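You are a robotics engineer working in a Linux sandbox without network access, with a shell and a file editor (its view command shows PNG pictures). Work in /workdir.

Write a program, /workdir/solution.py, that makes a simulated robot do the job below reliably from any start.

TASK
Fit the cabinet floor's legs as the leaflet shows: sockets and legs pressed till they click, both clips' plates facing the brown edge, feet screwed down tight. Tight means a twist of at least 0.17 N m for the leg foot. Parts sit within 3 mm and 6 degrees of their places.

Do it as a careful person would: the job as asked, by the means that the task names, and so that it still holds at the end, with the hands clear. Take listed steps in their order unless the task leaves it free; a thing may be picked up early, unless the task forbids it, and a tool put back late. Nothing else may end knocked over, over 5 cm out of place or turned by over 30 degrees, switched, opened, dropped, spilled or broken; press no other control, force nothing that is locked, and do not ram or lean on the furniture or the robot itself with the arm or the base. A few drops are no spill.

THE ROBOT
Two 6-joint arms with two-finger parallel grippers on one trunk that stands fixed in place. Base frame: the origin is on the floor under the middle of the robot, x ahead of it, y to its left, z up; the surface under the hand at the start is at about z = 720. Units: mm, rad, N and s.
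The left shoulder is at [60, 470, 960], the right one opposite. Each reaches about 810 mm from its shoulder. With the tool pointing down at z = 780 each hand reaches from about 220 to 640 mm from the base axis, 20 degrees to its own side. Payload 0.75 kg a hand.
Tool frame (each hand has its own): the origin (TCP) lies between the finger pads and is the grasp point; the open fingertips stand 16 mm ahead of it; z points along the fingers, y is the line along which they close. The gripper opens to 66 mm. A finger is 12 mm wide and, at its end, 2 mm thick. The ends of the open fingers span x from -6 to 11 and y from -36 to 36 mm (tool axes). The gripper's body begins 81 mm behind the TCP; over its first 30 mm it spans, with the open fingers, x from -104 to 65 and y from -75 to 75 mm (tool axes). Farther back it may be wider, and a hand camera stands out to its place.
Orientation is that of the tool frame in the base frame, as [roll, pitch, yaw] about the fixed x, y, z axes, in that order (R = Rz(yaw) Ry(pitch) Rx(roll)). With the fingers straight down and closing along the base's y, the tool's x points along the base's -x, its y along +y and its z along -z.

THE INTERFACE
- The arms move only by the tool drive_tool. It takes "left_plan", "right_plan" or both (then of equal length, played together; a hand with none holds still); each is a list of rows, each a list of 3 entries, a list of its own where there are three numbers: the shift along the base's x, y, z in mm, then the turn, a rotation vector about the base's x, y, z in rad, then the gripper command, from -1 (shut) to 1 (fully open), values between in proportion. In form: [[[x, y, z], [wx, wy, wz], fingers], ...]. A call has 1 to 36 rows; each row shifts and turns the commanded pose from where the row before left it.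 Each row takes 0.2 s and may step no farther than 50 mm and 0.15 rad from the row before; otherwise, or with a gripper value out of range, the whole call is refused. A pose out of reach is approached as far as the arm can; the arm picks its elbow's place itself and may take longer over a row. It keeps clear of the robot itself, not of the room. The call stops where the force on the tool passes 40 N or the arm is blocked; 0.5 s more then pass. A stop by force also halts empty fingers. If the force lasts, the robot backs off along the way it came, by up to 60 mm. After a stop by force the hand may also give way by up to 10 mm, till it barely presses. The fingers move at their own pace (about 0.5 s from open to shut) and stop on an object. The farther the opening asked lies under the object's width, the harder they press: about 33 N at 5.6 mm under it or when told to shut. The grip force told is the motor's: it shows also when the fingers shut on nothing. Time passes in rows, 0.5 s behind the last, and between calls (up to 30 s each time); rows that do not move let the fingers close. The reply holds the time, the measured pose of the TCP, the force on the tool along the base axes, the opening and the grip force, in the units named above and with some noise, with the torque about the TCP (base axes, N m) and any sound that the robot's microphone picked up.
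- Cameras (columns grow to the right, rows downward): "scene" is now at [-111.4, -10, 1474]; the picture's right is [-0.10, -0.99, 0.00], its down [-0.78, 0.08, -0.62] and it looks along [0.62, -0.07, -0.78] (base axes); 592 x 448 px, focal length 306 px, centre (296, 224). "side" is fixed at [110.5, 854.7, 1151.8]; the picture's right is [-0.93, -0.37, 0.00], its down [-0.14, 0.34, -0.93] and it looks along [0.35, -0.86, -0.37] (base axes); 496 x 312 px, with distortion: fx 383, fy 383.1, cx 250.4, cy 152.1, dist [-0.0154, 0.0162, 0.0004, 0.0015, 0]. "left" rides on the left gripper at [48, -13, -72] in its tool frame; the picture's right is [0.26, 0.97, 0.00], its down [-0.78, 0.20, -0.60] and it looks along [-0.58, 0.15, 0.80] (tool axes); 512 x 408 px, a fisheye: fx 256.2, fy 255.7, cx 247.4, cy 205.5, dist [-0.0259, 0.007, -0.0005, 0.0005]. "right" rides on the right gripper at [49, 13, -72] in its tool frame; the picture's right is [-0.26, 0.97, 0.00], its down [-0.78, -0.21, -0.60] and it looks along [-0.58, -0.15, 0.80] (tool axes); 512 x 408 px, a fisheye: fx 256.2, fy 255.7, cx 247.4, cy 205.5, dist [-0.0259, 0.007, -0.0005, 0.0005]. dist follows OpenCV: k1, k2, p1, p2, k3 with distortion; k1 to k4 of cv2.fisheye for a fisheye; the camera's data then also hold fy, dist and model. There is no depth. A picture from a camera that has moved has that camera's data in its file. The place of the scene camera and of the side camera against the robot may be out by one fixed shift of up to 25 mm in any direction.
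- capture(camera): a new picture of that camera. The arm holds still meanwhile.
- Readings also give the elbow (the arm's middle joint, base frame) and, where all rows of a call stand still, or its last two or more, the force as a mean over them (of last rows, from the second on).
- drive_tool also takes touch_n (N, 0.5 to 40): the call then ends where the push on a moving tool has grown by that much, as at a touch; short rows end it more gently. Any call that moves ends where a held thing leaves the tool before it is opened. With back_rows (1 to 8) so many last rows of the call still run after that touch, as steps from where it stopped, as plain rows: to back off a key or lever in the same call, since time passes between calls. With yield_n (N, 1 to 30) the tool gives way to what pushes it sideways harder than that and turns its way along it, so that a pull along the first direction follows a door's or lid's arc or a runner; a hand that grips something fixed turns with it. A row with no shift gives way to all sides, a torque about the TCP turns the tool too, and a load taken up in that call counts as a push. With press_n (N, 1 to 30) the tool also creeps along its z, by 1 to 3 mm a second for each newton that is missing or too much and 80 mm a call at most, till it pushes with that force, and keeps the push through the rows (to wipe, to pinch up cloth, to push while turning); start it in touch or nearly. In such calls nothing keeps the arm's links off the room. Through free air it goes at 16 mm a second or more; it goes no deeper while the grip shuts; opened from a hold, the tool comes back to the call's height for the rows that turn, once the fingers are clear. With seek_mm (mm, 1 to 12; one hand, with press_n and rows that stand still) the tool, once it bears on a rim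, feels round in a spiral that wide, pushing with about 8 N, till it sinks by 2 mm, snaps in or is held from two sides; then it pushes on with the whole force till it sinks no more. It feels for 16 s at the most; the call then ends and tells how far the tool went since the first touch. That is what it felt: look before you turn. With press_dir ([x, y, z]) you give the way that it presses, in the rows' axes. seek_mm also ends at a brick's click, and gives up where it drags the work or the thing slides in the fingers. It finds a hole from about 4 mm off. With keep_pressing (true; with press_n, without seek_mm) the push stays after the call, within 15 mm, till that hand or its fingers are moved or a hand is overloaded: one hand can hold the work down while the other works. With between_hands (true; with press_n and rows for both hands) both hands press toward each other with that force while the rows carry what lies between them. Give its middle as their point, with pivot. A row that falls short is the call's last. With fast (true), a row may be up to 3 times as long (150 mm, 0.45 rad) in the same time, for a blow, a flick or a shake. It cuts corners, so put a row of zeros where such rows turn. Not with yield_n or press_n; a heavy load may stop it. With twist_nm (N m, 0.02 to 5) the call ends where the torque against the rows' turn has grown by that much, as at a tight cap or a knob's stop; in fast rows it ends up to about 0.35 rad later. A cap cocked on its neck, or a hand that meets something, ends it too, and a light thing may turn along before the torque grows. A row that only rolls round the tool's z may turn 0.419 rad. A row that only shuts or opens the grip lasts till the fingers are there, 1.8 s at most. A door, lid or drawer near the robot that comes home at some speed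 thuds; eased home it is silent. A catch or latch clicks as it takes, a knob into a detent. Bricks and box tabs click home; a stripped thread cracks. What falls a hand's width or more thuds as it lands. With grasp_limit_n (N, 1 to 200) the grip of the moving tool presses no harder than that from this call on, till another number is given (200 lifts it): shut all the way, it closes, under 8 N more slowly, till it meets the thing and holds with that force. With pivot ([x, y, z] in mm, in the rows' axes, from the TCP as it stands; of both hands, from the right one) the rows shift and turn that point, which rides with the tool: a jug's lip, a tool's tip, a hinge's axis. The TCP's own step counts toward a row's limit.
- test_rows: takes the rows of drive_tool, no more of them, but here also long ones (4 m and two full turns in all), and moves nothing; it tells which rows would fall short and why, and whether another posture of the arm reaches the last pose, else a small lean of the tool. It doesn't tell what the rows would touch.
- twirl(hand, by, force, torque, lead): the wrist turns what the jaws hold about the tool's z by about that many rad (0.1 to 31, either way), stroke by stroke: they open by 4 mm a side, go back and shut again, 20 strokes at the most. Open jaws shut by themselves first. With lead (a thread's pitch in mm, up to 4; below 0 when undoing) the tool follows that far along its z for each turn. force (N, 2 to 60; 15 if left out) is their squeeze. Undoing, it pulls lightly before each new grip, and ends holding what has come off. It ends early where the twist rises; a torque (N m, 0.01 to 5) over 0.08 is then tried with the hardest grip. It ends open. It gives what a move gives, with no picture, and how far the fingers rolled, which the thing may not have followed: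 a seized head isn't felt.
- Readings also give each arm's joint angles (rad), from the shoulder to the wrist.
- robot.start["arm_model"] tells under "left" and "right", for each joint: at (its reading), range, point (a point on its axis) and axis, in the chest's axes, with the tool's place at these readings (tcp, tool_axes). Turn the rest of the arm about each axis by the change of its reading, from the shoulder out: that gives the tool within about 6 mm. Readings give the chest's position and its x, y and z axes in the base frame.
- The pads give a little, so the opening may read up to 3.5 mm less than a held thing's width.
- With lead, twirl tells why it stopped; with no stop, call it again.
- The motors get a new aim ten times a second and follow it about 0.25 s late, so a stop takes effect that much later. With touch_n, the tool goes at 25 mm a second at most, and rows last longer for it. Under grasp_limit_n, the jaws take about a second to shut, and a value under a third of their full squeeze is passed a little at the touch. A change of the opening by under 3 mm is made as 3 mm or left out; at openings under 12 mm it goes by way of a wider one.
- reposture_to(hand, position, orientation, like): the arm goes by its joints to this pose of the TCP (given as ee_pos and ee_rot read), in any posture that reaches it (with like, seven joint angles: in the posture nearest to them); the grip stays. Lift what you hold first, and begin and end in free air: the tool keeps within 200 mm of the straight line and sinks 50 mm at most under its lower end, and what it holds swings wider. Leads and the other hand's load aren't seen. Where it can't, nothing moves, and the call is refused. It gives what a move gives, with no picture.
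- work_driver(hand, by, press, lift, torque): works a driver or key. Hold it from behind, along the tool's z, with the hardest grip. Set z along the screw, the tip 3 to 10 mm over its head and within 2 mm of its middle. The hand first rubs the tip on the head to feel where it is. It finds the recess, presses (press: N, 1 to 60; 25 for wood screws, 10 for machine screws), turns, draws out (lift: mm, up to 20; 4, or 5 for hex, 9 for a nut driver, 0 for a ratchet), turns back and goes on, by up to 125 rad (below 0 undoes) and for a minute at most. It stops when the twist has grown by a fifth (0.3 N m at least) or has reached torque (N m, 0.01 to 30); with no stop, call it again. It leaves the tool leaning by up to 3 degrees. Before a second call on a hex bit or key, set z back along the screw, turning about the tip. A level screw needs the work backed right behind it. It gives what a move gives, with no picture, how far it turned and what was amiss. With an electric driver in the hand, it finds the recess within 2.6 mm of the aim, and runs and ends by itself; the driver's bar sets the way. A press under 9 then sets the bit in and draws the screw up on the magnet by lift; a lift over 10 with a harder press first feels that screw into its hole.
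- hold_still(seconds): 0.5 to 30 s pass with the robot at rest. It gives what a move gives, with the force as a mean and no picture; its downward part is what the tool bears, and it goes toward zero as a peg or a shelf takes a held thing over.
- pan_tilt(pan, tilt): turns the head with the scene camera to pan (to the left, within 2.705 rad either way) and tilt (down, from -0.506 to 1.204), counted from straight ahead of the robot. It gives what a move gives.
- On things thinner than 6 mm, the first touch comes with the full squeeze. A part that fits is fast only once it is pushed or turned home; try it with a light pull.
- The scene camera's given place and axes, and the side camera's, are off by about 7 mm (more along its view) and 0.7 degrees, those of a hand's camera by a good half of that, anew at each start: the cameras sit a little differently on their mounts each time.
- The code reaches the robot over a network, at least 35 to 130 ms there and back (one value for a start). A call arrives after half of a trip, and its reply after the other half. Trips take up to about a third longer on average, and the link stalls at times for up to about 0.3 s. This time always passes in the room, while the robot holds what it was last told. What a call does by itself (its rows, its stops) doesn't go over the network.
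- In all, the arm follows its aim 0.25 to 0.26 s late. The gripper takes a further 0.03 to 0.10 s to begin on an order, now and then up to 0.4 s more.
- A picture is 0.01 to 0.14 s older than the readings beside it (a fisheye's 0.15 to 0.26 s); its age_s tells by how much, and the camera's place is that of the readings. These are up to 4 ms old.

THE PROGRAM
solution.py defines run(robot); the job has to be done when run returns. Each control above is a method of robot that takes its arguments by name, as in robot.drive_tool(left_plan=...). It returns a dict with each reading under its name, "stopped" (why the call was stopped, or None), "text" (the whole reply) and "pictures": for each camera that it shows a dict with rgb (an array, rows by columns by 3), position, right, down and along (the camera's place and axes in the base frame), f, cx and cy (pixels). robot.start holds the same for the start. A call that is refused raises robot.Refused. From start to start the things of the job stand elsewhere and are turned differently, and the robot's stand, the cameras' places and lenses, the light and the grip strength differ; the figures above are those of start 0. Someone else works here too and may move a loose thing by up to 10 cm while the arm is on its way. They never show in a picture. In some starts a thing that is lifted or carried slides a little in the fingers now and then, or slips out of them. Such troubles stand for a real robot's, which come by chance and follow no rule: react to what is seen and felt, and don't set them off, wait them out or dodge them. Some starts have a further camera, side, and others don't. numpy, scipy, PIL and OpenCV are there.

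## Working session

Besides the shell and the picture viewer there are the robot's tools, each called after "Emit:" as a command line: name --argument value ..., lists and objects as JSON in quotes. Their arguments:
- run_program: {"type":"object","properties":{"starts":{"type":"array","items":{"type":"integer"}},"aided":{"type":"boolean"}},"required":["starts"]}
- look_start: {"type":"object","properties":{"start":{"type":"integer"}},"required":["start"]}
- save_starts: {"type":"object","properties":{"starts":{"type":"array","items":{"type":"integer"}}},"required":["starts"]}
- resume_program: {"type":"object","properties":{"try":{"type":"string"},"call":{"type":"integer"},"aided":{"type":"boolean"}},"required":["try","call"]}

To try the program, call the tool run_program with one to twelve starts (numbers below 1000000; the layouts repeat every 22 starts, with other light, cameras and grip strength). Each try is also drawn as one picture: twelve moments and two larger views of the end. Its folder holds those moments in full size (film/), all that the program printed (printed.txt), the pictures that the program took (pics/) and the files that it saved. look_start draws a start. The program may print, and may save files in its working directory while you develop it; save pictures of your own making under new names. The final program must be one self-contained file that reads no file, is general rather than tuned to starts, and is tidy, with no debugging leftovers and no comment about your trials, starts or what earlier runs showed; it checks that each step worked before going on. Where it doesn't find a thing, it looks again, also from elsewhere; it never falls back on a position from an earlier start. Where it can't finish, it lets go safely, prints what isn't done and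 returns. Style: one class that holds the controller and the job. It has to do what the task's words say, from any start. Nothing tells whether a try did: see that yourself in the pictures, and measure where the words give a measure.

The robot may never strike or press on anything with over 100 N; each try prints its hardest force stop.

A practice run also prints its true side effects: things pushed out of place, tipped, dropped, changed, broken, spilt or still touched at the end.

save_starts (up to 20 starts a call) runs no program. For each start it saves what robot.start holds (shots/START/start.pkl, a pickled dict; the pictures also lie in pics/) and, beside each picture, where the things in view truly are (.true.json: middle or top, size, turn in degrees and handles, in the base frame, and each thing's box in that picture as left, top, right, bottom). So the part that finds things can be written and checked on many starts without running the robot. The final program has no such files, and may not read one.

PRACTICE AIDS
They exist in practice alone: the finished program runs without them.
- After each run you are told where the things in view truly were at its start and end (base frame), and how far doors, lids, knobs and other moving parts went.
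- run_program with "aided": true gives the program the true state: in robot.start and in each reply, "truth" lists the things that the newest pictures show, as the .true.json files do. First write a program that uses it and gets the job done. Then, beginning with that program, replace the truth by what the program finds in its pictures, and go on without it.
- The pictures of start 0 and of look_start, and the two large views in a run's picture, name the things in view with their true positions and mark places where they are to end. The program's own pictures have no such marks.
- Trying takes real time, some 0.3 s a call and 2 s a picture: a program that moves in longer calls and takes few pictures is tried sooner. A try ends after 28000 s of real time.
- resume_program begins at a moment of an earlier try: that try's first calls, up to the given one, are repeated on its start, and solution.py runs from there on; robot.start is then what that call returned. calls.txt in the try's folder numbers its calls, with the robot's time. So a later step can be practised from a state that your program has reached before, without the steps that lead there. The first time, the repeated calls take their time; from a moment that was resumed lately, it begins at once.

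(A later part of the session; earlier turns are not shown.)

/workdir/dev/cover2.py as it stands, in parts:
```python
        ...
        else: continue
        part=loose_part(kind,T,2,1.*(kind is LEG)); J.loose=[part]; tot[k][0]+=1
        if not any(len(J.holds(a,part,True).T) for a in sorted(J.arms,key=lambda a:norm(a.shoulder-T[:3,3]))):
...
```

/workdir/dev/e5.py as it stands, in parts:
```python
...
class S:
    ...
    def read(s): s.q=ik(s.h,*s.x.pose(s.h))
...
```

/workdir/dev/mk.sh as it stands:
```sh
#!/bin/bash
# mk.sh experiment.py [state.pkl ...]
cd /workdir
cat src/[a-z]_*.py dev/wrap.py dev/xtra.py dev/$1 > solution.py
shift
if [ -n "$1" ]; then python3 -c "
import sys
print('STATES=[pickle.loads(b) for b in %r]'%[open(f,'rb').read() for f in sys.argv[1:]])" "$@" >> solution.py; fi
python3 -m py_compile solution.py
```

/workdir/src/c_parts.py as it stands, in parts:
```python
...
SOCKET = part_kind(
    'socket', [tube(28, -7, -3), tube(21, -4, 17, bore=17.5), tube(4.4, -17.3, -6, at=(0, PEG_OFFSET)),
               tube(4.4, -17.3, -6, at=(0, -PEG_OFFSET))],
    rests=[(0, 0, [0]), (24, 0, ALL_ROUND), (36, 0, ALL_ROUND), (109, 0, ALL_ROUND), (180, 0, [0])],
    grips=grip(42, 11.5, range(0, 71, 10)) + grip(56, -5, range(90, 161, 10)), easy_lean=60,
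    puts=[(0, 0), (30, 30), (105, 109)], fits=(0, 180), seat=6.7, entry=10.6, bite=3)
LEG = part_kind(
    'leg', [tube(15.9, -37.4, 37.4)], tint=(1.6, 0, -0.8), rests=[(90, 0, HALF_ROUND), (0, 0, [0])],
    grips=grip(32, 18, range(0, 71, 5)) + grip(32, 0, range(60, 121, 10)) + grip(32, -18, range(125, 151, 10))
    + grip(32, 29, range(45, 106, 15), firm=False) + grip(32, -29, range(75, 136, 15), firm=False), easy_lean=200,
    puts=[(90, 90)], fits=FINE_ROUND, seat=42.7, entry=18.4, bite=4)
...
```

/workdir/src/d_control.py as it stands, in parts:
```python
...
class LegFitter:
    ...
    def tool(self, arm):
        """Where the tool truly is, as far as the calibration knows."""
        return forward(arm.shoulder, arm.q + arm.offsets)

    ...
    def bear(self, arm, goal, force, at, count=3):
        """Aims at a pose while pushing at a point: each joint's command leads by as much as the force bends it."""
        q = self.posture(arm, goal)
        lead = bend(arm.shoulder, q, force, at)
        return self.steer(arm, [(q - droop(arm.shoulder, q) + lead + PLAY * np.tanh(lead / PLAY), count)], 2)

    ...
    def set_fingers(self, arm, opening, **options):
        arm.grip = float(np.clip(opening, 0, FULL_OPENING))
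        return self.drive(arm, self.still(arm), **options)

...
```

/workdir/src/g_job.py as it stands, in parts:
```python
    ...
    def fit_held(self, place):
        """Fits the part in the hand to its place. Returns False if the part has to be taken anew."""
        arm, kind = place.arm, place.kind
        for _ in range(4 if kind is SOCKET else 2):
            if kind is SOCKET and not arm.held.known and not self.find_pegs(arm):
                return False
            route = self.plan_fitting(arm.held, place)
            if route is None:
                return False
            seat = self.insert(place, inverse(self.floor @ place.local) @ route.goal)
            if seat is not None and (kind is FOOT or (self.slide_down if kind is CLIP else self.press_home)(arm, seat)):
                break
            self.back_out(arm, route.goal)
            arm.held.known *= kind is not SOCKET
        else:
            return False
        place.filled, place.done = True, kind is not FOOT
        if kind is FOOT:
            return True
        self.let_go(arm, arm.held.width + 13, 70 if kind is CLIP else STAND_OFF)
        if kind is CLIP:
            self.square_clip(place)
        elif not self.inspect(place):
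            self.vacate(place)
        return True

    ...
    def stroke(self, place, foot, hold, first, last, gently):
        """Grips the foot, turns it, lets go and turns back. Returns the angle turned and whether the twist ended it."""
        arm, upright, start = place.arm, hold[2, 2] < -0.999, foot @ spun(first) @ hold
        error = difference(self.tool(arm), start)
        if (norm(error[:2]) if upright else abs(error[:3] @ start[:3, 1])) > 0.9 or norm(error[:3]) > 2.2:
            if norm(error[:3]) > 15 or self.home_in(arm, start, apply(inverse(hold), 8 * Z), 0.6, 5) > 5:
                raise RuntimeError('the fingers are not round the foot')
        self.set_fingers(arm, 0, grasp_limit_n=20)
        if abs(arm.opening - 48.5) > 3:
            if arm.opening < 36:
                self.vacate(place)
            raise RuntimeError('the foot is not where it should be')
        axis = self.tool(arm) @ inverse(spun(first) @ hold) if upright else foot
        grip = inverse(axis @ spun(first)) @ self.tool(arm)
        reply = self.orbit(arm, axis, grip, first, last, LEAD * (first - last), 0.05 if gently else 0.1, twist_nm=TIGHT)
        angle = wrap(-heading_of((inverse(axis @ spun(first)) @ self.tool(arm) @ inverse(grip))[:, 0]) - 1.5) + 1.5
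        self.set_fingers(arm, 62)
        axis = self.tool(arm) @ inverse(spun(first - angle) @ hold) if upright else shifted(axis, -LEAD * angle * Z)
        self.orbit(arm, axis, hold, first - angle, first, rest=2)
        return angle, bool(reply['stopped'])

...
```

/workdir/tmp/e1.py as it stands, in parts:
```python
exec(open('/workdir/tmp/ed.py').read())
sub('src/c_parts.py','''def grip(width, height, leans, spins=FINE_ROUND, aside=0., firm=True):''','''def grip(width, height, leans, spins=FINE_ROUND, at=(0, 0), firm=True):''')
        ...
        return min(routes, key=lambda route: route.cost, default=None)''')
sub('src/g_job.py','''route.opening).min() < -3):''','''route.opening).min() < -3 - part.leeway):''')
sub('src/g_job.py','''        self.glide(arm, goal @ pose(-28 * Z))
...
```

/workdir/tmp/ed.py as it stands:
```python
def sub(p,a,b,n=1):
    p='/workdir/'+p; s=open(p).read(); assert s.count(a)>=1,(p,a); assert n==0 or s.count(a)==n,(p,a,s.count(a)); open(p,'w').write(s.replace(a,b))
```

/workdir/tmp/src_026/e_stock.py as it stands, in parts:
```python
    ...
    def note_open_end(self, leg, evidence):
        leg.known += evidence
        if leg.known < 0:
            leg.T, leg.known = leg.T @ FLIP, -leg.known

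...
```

```bash
cd /workdir; cat > tmp/e2.py <<'E'
exec(open('/workdir/tmp/ed.py').read())
sub('src/g_job.py','''        self.set_fingers(arm, 62)
''','''        arm.grip = 62
        self.bear(arm, self.tool(arm), 0 * Z, axis[:3, 3])
''')
E
python3 tmp/e2.py; dev/mk.sh full.py; sed -i 's/part=loose_part(kind,T,2,1.\*(kind is LEG)); J.loose=\[part\]; tot/part=loose_part(kind,T,2,1.*(kind is LEG)); part.leeway=3; J.loose=[part]; tot/' dev/cover2.py; sed -n '/def stroke/,/def screw_down/p' src/g_job.py; cat src/b_vision.py
```

```text
    def stroke(self, place, foot, hold, first, last, gently):
        """Grips the foot, turns it, lets go and turns back. Returns the angle turned and whether the twist ended it."""
        arm, upright, start = place.arm, hold[2, 2] < -0.999, foot @ spun(first) @ hold
        error = difference(self.tool(arm), start)
        if (norm(error[:2]) if upright else abs(error[:3] @ start[:3, 1])) > 0.9 or norm(error[:3]) > 2.2:
            if norm(error[:3]) > 15 or self.home_in(arm, start, apply(inverse(hold), 8 * Z), 0.6, 5) > 5:
                raise RuntimeError('the fingers are not round the foot')
        self.set_fingers(arm, 0, grasp_limit_n=20)
        if abs(arm.opening - 48.5) > 3:
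            if arm.opening < 36:
                self.vacate(place)
            raise RuntimeError('the foot is not where it should be')
        axis = self.tool(arm) @ inverse(spun(first) @ hold) if upright else foot
        grip = inverse(axis @ spun(first)) @ self.tool(arm)
        reply = self.orbit(arm, axis, grip, first, last, LEAD * (first - last), 0.05 if gently else 0.1, twist_nm=TIGHT)
        angle = wrap(-heading_of((inverse(axis @ spun(first)) @ self.tool(arm) @ inverse(grip))[:, 0]) - 1.5) + 1.5
        arm.grip = 62
        self.bear(arm, self.tool(arm), 0 * Z, axis[:3, 3])
        axis = self.tool(arm) @ inverse(spun(first - angle) @ hold) if upright else shifted(axis, -LEAD * angle * Z)
        self.orbit(arm, axis, hold, first - angle, first, rest=2)
        return angle, bool(reply['stopped'])

    def screw_down(self, place):

# ---------------------------------------------------------------- shapes

def tube(radius, low, high, bore=0., at=(0, 0), gap=0.):
    """A round solid along z; gap is half the angle of a slot that opens toward +x."""
    return Record(radius=radius, low=low, high=high, bore=bore, centre=np.array([*at, 0.]), gap=gap)


def block(low, high):
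    return Record(radius=0, low=np.array(low, float), high=np.array(high, float))


def first_hit(solids, origin, rays):
    """The distance along each ray to the solids, inf where it misses them."""
    nearest = np.full(len(rays), np.inf)
    rays = np.where(np.abs(rays) < 1e-9, 1e-9, rays)
    for s in solids:
        if not s.radius:
            a, b = (s.low + 0.05 - origin) / rays, (s.high - 0.05 - origin) / rays
            enter, leave = np.minimum(a, b).max(1), np.maximum(a, b).min(1)
        else:
            o, d = (origin - s.centre)[..., :2], rays[:, :2]
            square = (d * d).sum(1)
            middle = -(d * o).sum(1) / square
            miss = (o * o).sum(-1) / square - middle ** 2
            half = np.sqrt(np.maximum((s.radius - 0.05) ** 2 / square - miss, 0))
            a, b = (s.low + 0.05 - origin[..., 2]) / rays[:, 2], (s.high - 0.05 - origin[..., 2]) / rays[:, 2]
            enter, leave = np.maximum(middle - half, np.minimum(a, b)), np.minimum(middle + half, np.maximum(a, b))
            if s.bore:
                half = np.sqrt(np.maximum((s.bore + 0.05) ** 2 / square - miss, 0))
                for _ in range(2):
                    at = o + d * enter[:, None]
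                    in_slot = at[:, 0] > np.cos(s.gap) * norm(at)
                    through = (np.abs(np.maximum(enter, 0) - middle) < half) | (in_slot & (enter < middle - half))
                    enter = np.where(through, middle + half + 1e-6, np.where(in_slot, np.inf, enter))
                    enter = np.minimum(enter, 1e6)
        nearest = np.where((enter < leave) & (enter > 0), np.minimum(nearest, enter), nearest)
    return nearest


def edge_points(solids, eye, spacing):
    """Points and tangents along all edges of the solids, with the round sides' limbs from the eye."""
    points, tangents = [], []

    def line(a, b):
        n = max(1, round(norm(b - a) / spacing))
        points.append(a + np.outer((np.arange(n) + 0.5) / n, b - a))
        tangents.append(np.tile(unit(b - a), (n, 1)))

    for s in solids:
        if not s.radius:
            for corner in np.ndindex(2, 2, 2):
                start = np.where(corner, s.high, s.low)
                for axis in np.flatnonzero(np.array(corner) == 0):
                    line(start, np.where(np.arange(3) == axis, s.high, start))
            continue
        for radius in filter(None, (s.radius, s.bore)):
            n = max(10, round(2 * (np.pi - s.gap) * radius / spacing))
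            a = s.gap + (np.arange(n) + 0.5) / n * 2 * (np.pi - s.gap)
            for z in (s.low, s.high):
                points.append(s.centre + np.c_[radius * np.cos(a), radius * np.sin(a), np.full(n, z)])
                tangents.append(np.c_[-np.sin(a), np.cos(a), np.zeros(n)])
            offset = (eye - s.centre)[:2]
            angles = [s.gap, -s.gap] if s.gap else []
            if norm(offset) > radius and (radius == s.radius or s.gap):
                limbs = wrap(heading_of(offset) + np.array([1, -1]) * np.arccos(radius / norm(offset)))
                angles += list(limbs[np.abs(limbs) > s.gap])
            for a in angles:
                foot = s.centre + radius * np.array([np.cos(a), np.sin(a), 0])
                line(foot + s.low * Z, foot + s.high * Z)
    return np.concatenate(points), np.concatenate(tangents)


def outline(shape, eye):
    """The edges seen from the eye: points, directions across them, and tints.

    Where an edge bounds the shape, the direction points away from it and the tint is the mix of colours
    that rises that way. Inner edges have no tint.
    """
    points, tangents = edge_points(shape.solids, eye, shape.spacing)
    rays = unit(points - eye)
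    seen = first_hit(shape.solids, eye, rays) > norm(points - eye) - 0.8
    points, across = points[seen], unit(np.cross(tangents[seen], rays[seen]))
    plus, minus = (np.isinf(first_hit(shape.solids, eye, unit(points + 0.5 * s * across - eye))) for s in (1, -1))
    across[minus] *= -1
    return points, across, np.outer(plus != minus, shape.tint)


# ---------------------------------------------------------------- pictures

def make_view(picture):
    axes = Rotation.from_matrix(np.column_stack([picture[k] for k in ('right', 'down', 'along')])).as_matrix()
    rgb = cv2.GaussianBlur(np.asarray(picture['rgb'], np.float32), (0, 0), 0.6)
    view = Record(rgb=rgb, T=pose(picture['position'], axes), fisheye=picture.get('model') == 'fisheye',
                  focal=np.array([picture['f'], picture.get('fy', picture['f'])]),
                  centre=np.array([picture['cx'], picture['cy']]), dist=picture.get('dist', [0, 0, 0, 0]),
                  clear=np.zeros(rgb.shape[:2], np.uint8))
    view.clear[3:-3, 3:-3] = 1
    if view.fisheye:
        rows, columns = np.indices(view.clear.shape)
        view.clear[np.hypot(columns - view.centre[0], rows - view.centre[1]) > 1.03 * view.focal[0]] = 0
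    return view


def lens_gain(view, angle):
    return 1 + sum(k * angle ** (2 * i + 2) for i, k in enumerate(view.dist[:4]))


def project(view, points):
    local = (points - view.T[:3, 3]) @ view.T[:3, :3]
    off_axis = norm(local[..., :2]) + 1e-9
    if view.fisheye:
        angle = np.minimum(np.arctan2(off_axis, local[..., 2]), 1.5)
        radius = angle * lens_gain(view, angle)
    else:
        radius = off_axis / np.maximum(local[..., 2], 1e-3)
    return local[..., :2] * (radius / off_axis)[..., None] * view.focal + view.centre


def rays_through(view, pixels):
    plane = (np.asarray(pixels, float) - view.centre) / view.focal
    radius = norm(plane) + 1e-9
    angle = radius if view.fisheye else np.arctan(radius)
    for _ in range(5 * view.fisheye):
        angle = radius / lens_gain(view, angle)
    local = np.concatenate([plane * (np.sin(angle) / radius)[..., None], np.cos(angle)[..., None]], -1)
    return local @ view.T[:3, :3].T


def on_level(view, pixels, z):
    rays = rays_through(view, pixels)
    return view.T[:3, 3] + rays * ((z - view.T[2, 3]) / np.minimum(rays[..., 2], -1e-3))[..., None]


def sample(image, pixels, method=cv2.INTER_LINEAR):
    grid = np.asarray(pixels, np.float32)
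    if not grid.size:
        return np.zeros(grid.shape[:-1] + image.shape[2:], image.dtype)
    values = cv2.remap(image, grid.reshape(len(grid), -1, 2), None, method)
    return values.reshape(grid.shape[:-1] + image.shape[2:])


def is_clear(view, pixels):
    return sample(view.clear, pixels, cv2.INTER_NEAREST) > 0


def find_edges(view, points, across, tints, reach):
    """Searches across each expected edge. Returns what the pose fit needs of those in plain view."""
    pixels = project(view, points)
    slopes = np.stack([(project(view, points + 0.1 * axis) - pixels) * 10 for axis in np.eye(3)], -1)
    along = np.einsum('nij,nj->ni', slopes, np.cross(across, unit(points - view.T[:3, 3])))
    normals = unit(along[:, ::-1] * [1, -1])
    normals *= np.sign(np.einsum('ni,nij,nj->n', normals, slopes, across))[:, None]
    shown = is_clear(view, pixels + 2 * normals) & is_clear(view, pixels - 2 * normals)
    points, pixels, slopes, normals, tints = (a[shown] for a in (points, pixels, slopes, normals, tints))
    bounding = tints.any(1)
    steps = np.arange(-reach - 1.5, reach + 1.6, 0.5)
    places = pixels[:, None] + steps[:, None] * normals[:, None]
    profile = sample(view.rgb, places)
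    change = profile[:, 4:] - profile[:, :-4]
    rise = np.where(bounding[:, None], np.einsum('nsc,nc->ns', change, tints), norm(change) / 1.7)
    before, here, after, steps = rise[:, :-2], rise[:, 1:-1], rise[:, 2:], steps[3:-3]
    strength = np.maximum(here - 2, 0) / (np.abs(here) + np.where(bounding, 18, 8)[:, None])
    strength *= (here >= before) & (here > after) & is_clear(view, places[:, 3:-3])
    best = np.arange(len(points)), (strength * np.exp(-0.7 * (steps / reach) ** 2)).argmax(1)
    curve = np.minimum(before[best] - 2 * here[best] + after[best], -1e-3)
    offsets = steps[best[1]] + 0.25 * np.clip((before[best] - after[best]) / curve, -1, 1)
    return Record(points=points, pixels=pixels, normals=normals, offsets=offsets, strength=strength[best],
                  bounding=bounding, slopes=np.einsum('ni,nij->nj', normals, slopes))


def fit_pose(views, shape, start, spread, reaches=(8, 5, 3, 2, 2), expected=None):
    """Refines a shape's pose by its edges in the views.

    spread says how far the pose may lie from the expected one: six deviations, or a covariance.
    The result holds the pose, its information matrix and the share of the edges that was found.
    """
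    expected = start if expected is None else expected
    prior = np.diag(np.asarray(spread, float) ** -2) if np.ndim(spread) == 1 else np.linalg.inv(spread)
    T = start
    for reach in reaches:
        found = []
        for view in views:
            points, across, tints = shape.outline(shape, apply(inverse(T), view.T[:3, 3]))
            found.append(find_edges(view, apply(T, points), across @ T[:3, :3].T, tints, reach))
        e = Record(**{key: np.concatenate([vars(f)[key] for f in found]) for key in vars(found[0])})
        jacobian = np.c_[e.slopes, np.cross(e.points - T[:3, 3], e.slopes)]
        trust = np.where(e.bounding, 1, 0.4)
        step, drift = np.zeros(6), difference(T, expected)
        for scale in np.linspace(reach, max(0.25 * reach, 0.5), 5):
            misfit = e.offsets - jacobian @ step
            weights = trust * e.strength / (1 + (misfit / scale) ** 2) ** 2 / max(scale, 0.7) ** 2
            information = jacobian.T @ (jacobian * weights[:, None])
            step = np.linalg.solve(information + prior, jacobian.T @ (weights * e.offsets) - prior @ drift)
        T = nudged(T, step)
    agrees = np.minimum(2 * e.strength, 1) * np.exp(-0.5 * (e.offsets - jacobian @ step) ** 2)
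    return Record(T=T, information=information, edges=e, agrees=agrees, count=len(agrees),
                  score=(trust * agrees).sum() / (trust.sum() + 3))


# ---------------------------------------------------------------- the floor and the fingers

FLOOR_HALF, FLOOR_THICKNESS, BROWN_EDGE = np.array([112.25, 190.]), 18., 9.5
HOLES = np.array([[x, y, 0] for x in (-68.35, 67.95) for y in (139.65, -139.65)])
PEG_OFFSET, HOLE_RADIUS = 16., 4.8
WHITE_TINT = (0.4, 0, -1.2)


def floor_outline(shape, eye):
    """The edges of the floor's white face, its holes and the parts fitted to it; the brown edge is toward -x."""
    points, tangents = edge_points([block([*-FLOOR_HALF, 0], [*FLOOR_HALF, 1e-3])], eye, 5)
    keep = (points[:, 2] == 0) & (tangents[:, 2] < 0.5)
    points, tangents = points[keep], tangents[keep]
    outward = np.abs(tangents[:, [1, 0, 2]]) * np.sign(points)
    white_side_shows = (((eye - points) * outward).sum(1) > 0) & (outward[:, 0] >= 0)
    points[white_side_shows, 2] = -FLOOR_THICKNESS
    a = np.arange(14) * np.pi / 7
    ring = np.c_[np.cos(a), np.sin(a), 0 * a]
    holes = [hole + side * PEG_OFFSET * Y + HOLE_RADIUS * ring for hole in HOLES for side in (1, -1)]
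    points, outward = np.concatenate([points] + holes), np.concatenate([outward] + [-ring] * len(holes))
    across = unit(np.cross(np.cross(outward, Z), points - eye))
    across *= np.sign((across * outward).sum(1) + 1e-9)[:, None]
    pieces = [(points, across, np.tile(WHITE_TINT, (len(points), 1)))]
    for kind, T in shape.fitted:
        points, across, tints = outline(kind, apply(inverse(T), eye))
        keep = tints.any(1) & (apply(T, points)[:, 2] > -0.5)
        keep[::2] &= norm(T[:3, 3] - eye) < 170
        pieces.append((apply(T, points[keep]), across[keep] @ T[:3, :3].T, tints[keep]))
    points, across, tints = (np.concatenate(a) for a in zip(*pieces))
    seen = np.ones(len(points), bool)
    for kind, T in shape.fitted:
        seen &= first_hit(kind.solids, apply(inverse(T), eye), unit(points - eye) @ T[:3, :3]) > norm(points - eye) - 1
    return points[seen], across[seen], tints[seen]


def floor_shape(fitted=()):
    return Record(outline=floor_outline, fitted=fitted)


def finger_outline(shape, eye):
    """The straight edges of both fingertips, in the tool's frame."""
    points, across = [], []
    for side in (1, -1):
        y, mirror = shape.opening / 2, np.array([1, side, 1])
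        for a, b, outward, n in (((-0.9, y, 15.5), (8.9, y, 15.5), Z, 5),
                                 ((-0.9, y, 15.5), (-17.3, y + 4.6, -29.5), -X - Y, 16),
                                 ((8.9, y + 2.1, 15.5), (15.9, y + 17.3, -19.5), X + Y, 16)):
            a, b = a * mirror, b * mirror
            line = a + np.outer(np.linspace(0.12, 0.88, n), b - a)
            normal = unit(np.cross(b - a, line - eye))
            points.append(line)
            across.append(normal * np.sign(normal @ (outward * mirror))[:, None])
    points = np.concatenate(points)
    return points, np.concatenate(across), np.tile((0.5, 0.5, 0), (len(points), 1))


def finger_hulls(opening, side):
    """Convex pieces that hide what one finger hides from the hand's camera, in the tool's frame."""
    tip = [(-1.4, -0.3, 16), (9.4, -0.3, 16), (9.4, 2.5, 16), (-1.4, 2.5, 16)]
    waist = [(-14.5, 3.3, -20), (16.4, -0.3, -20), (16.4, 18, -20)]
    root = [(-36, 9, -80), (22, -0.3, -80), (22, 30, -80)]
    boss = [(x, y, z) for y in (8, 33) for x, z in ((12, -23), (21, -30), (24, -40), (24, -80))]
    return [(np.array(piece) + opening / 2 * Y) * [1, side, 1] for piece in (tip + waist, waist + root, boss)]


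def hide(view, corners):
    """Marks the picture of a convex body as not to be used."""
    between = corners[:, None, None] + np.linspace(0, 0.5, 4)[:, None] * (corners[None] - corners[:, None])[:, :, None]
    hull = cv2.convexHull(np.round(project(view, between.reshape(-1, 3))).astype(np.int32))
    cv2.fillConvexPoly(view.clear, hull, 0)


def whiteness(view):
    """A map that is high on the floor's white face, whatever the camera's colour cast."""
    blueness = np.log((view.rgb[..., 2] + 8) / (view.rgb[..., 0] + 8))
    bright = view.rgb[..., 2] / np.percentile(view.rgb[..., 2][view.clear > 0], 97)
    white = np.median(blueness[(bright > 0.85) & (view.clear > 0)])
    return (np.clip(1.6 - (white - blueness) / 0.13, 0, 1) * np.clip(bright / 0.2 - 1.5, 0, 1)).astype(np.float32)


def white_of(view, floor):
    """The camera's colour cast, as the logarithm of the colour that it gives the floor's white face."""
    pixels = project(view, apply(floor, np.c_[np.argwhere(np.ones((11, 19))) * 20 - [100, 180], np.zeros(209)]))
    tones = np.log(sample(view.rgb, pixels[is_clear(view, pixels)]) + 8)
    return np.median(tones - tones[:, 1:2], 0)


def search_floor(view, around, extent, angles):
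    """The floor's rough pose: where a white rectangle of its size best matches the picture."""
    cell, border = 4., 5
    half = np.round(FLOOR_HALF / cell).astype(int)
    template = np.pad(np.ones(2 * half + 1, np.float32), border, constant_values=-3)
    cells = half + border + int(extent / cell)
    grid = np.pad(np.moveaxis(np.indices(2 * cells + 1), 0, -1) - cells, ((0, 0), (0, 0), (0, 1))) * cell
    white, best = (2 * whiteness(view) - 1) * view.clear, (-np.inf, None)
    for angle in angles:
        frame = around @ spun(angle)
        match = cv2.matchTemplate(sample(white, project(view, apply(frame, grid))), template, cv2.TM_CCORR)
        at = np.array(np.unravel_index(match.argmax(), match.shape))
        if match.max() > best[0]:
            best = match.max(), frame @ pose(grid[tuple(at + half + border)])
    return best[1]
```

```bash
cd /workdir; cat > tmp/e3.py <<'E'
exec(open('/workdir/tmp/ed.py').read())
sub('src/g_job.py','''            arm.held.known *= kind is not SOCKET
''','''            if kind is SOCKET:
                arm.held.known = 0
            elif kind is LEG and seat is not None:
                self.note_open_end(arm.held, -0.8)  # only the closed end clicks
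''')
E
python3 tmp/e3.py; dev/mk.sh full.py
python3 - <<'E'
import glob,os,re
print(sorted(glob.glob('runs/026_start24/state*.pkl'),key=lambda f:int(re.findall(r'(\d+).pkl',f)[0]))[-14:])
E
grep -n "== foot" runs/026_start24/out.txt | head -5
```

```text
['runs/026_start24/state460.pkl', 'runs/026_start24/state471.pkl', 'runs/026_start24/state555.pkl', 'runs/026_start24/state564.pkl', 'runs/026_start24/state572.pkl', 'runs/026_start24/state645.pkl', 'runs/026_start24/state653.pkl', 'runs/026_start24/state666.pkl', 'runs/026_start24/state761.pkl', 'runs/026_start24/state769.pkl', 'runs/026_start24/state777.pkl', 'runs/026_start24/state859.pkl', 'runs/026_start24/state862.pkl', 'runs/026_start24/state878.pkl']
241:[451] == foot 3  real 1663 
244:[460] == foot 3  real 1686 held
253:[471] == foot 3  real 1722 held
295:[555] == foot 1  real 2316 
298:[564] == foot 1  real 2333 held
```

```bash
cd /workdir; timeout 500 python3 dev/mock.py 026_start24 555 'pl=[p for p in P if not p.done][0]; J.advance.__func__; J.loose and print(J.plan_next(pl) is not None)' | tail -3; timeout 500 python3 dev/mock.py 026_start24 572 'pl=[p for p in P if not p.done][0]; J.screw_down(pl); print(pl.done)' | grep -v floor | head -30 | cut -c1-170
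```

```text
True
[0]   next 0.4s right cost 0.1 foot(-170 -456 -16 t6 h-0 q1.9 k0.0) lean 10 op 66 -> goal [ -68. -140.   81.] tilt 0 tool head 16 lean 10

True
[5]   foot height 10.4 score 0.00 shift [0. 0. 0.]
[7]   stroke 180 of 180 lean 0 [ 0.08  0.07 -1.14] tilt 0.0 F [-0.5 -0.5  6.3] Mz -0.02 op 48.4 
[10]   foot height 8.8 score 0.00 shift [-0. -0.  0.]
[12]   stroke 180 of 180 lean 0 [ 0.07  0.05 -1.16] tilt 0.0 F [-0.5 -0.5  6.3] Mz -0.02 op 48.4 
[15]   foot height 7.3 score 0.00 shift [-0. -0.  0.]
[17]   stroke 180 of 180 lean 0 [ 0.01  0.01 -1.16] tilt 0.0 F [-0.5 -0.5  6.3] Mz -0.02 op 48.4 
[20]   foot height 5.8 score 0.00 shift [-0. -0.  0.]
[22]   stroke 180 of 180 lean 0 [ 0.03  0.03 -1.16] tilt 0.0 F [-0.5 -0.5  6.3] Mz -0.02 op 48.4 
[25]   foot height 4.3 score 0.00 shift [-0. -0.  0.]
[27]   stroke 180 of 180 lean 0 [ 0.03  0.03 -1.16] tilt 0.0 F [-0.5 -0.5  6.3] Mz -0.02 op 48.4 
[30]   foot height 2.8 score 0.00 shift [-0. -0.  0.]
[32]   stroke 180 of 180 lean 0 [ 0.01  0.01 -1.18] tilt 0.0 F [-0.5 -0.5  6.3] Mz -0.02 op 48.4 
[35]   foot height 1.3 score 0.00 shift [-0. -0.  0.]
[38]   stroke 180 of 180 lean 0 [-0.01 -0.   -1.51] tilt 0.0 F [-0.5 -0.5  6.3] Mz -0.02 op 48.4 
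[41]   foot height -0.2 score 0.00 shift [-0. -0.  0.]
[43]   stroke 11 of 180 lean 0 [ 0. -0. -0.] tilt 0.0 F [-0.5 -0.5  6.3] Mz -0.02 op 48.4 STOP
[46]   foot height -0.2 score 0.00 shift [-0. -0.  0.]
[48]   stroke 0 of 180 lean 0 [ 0. -0.  0.] tilt 0.0 F [-0.5 -0.5  6.3] Mz -0.02 op 48.4 STOP
[51]   foot height -0.2 score 0.00 shift [-0. -0.  0.]
```

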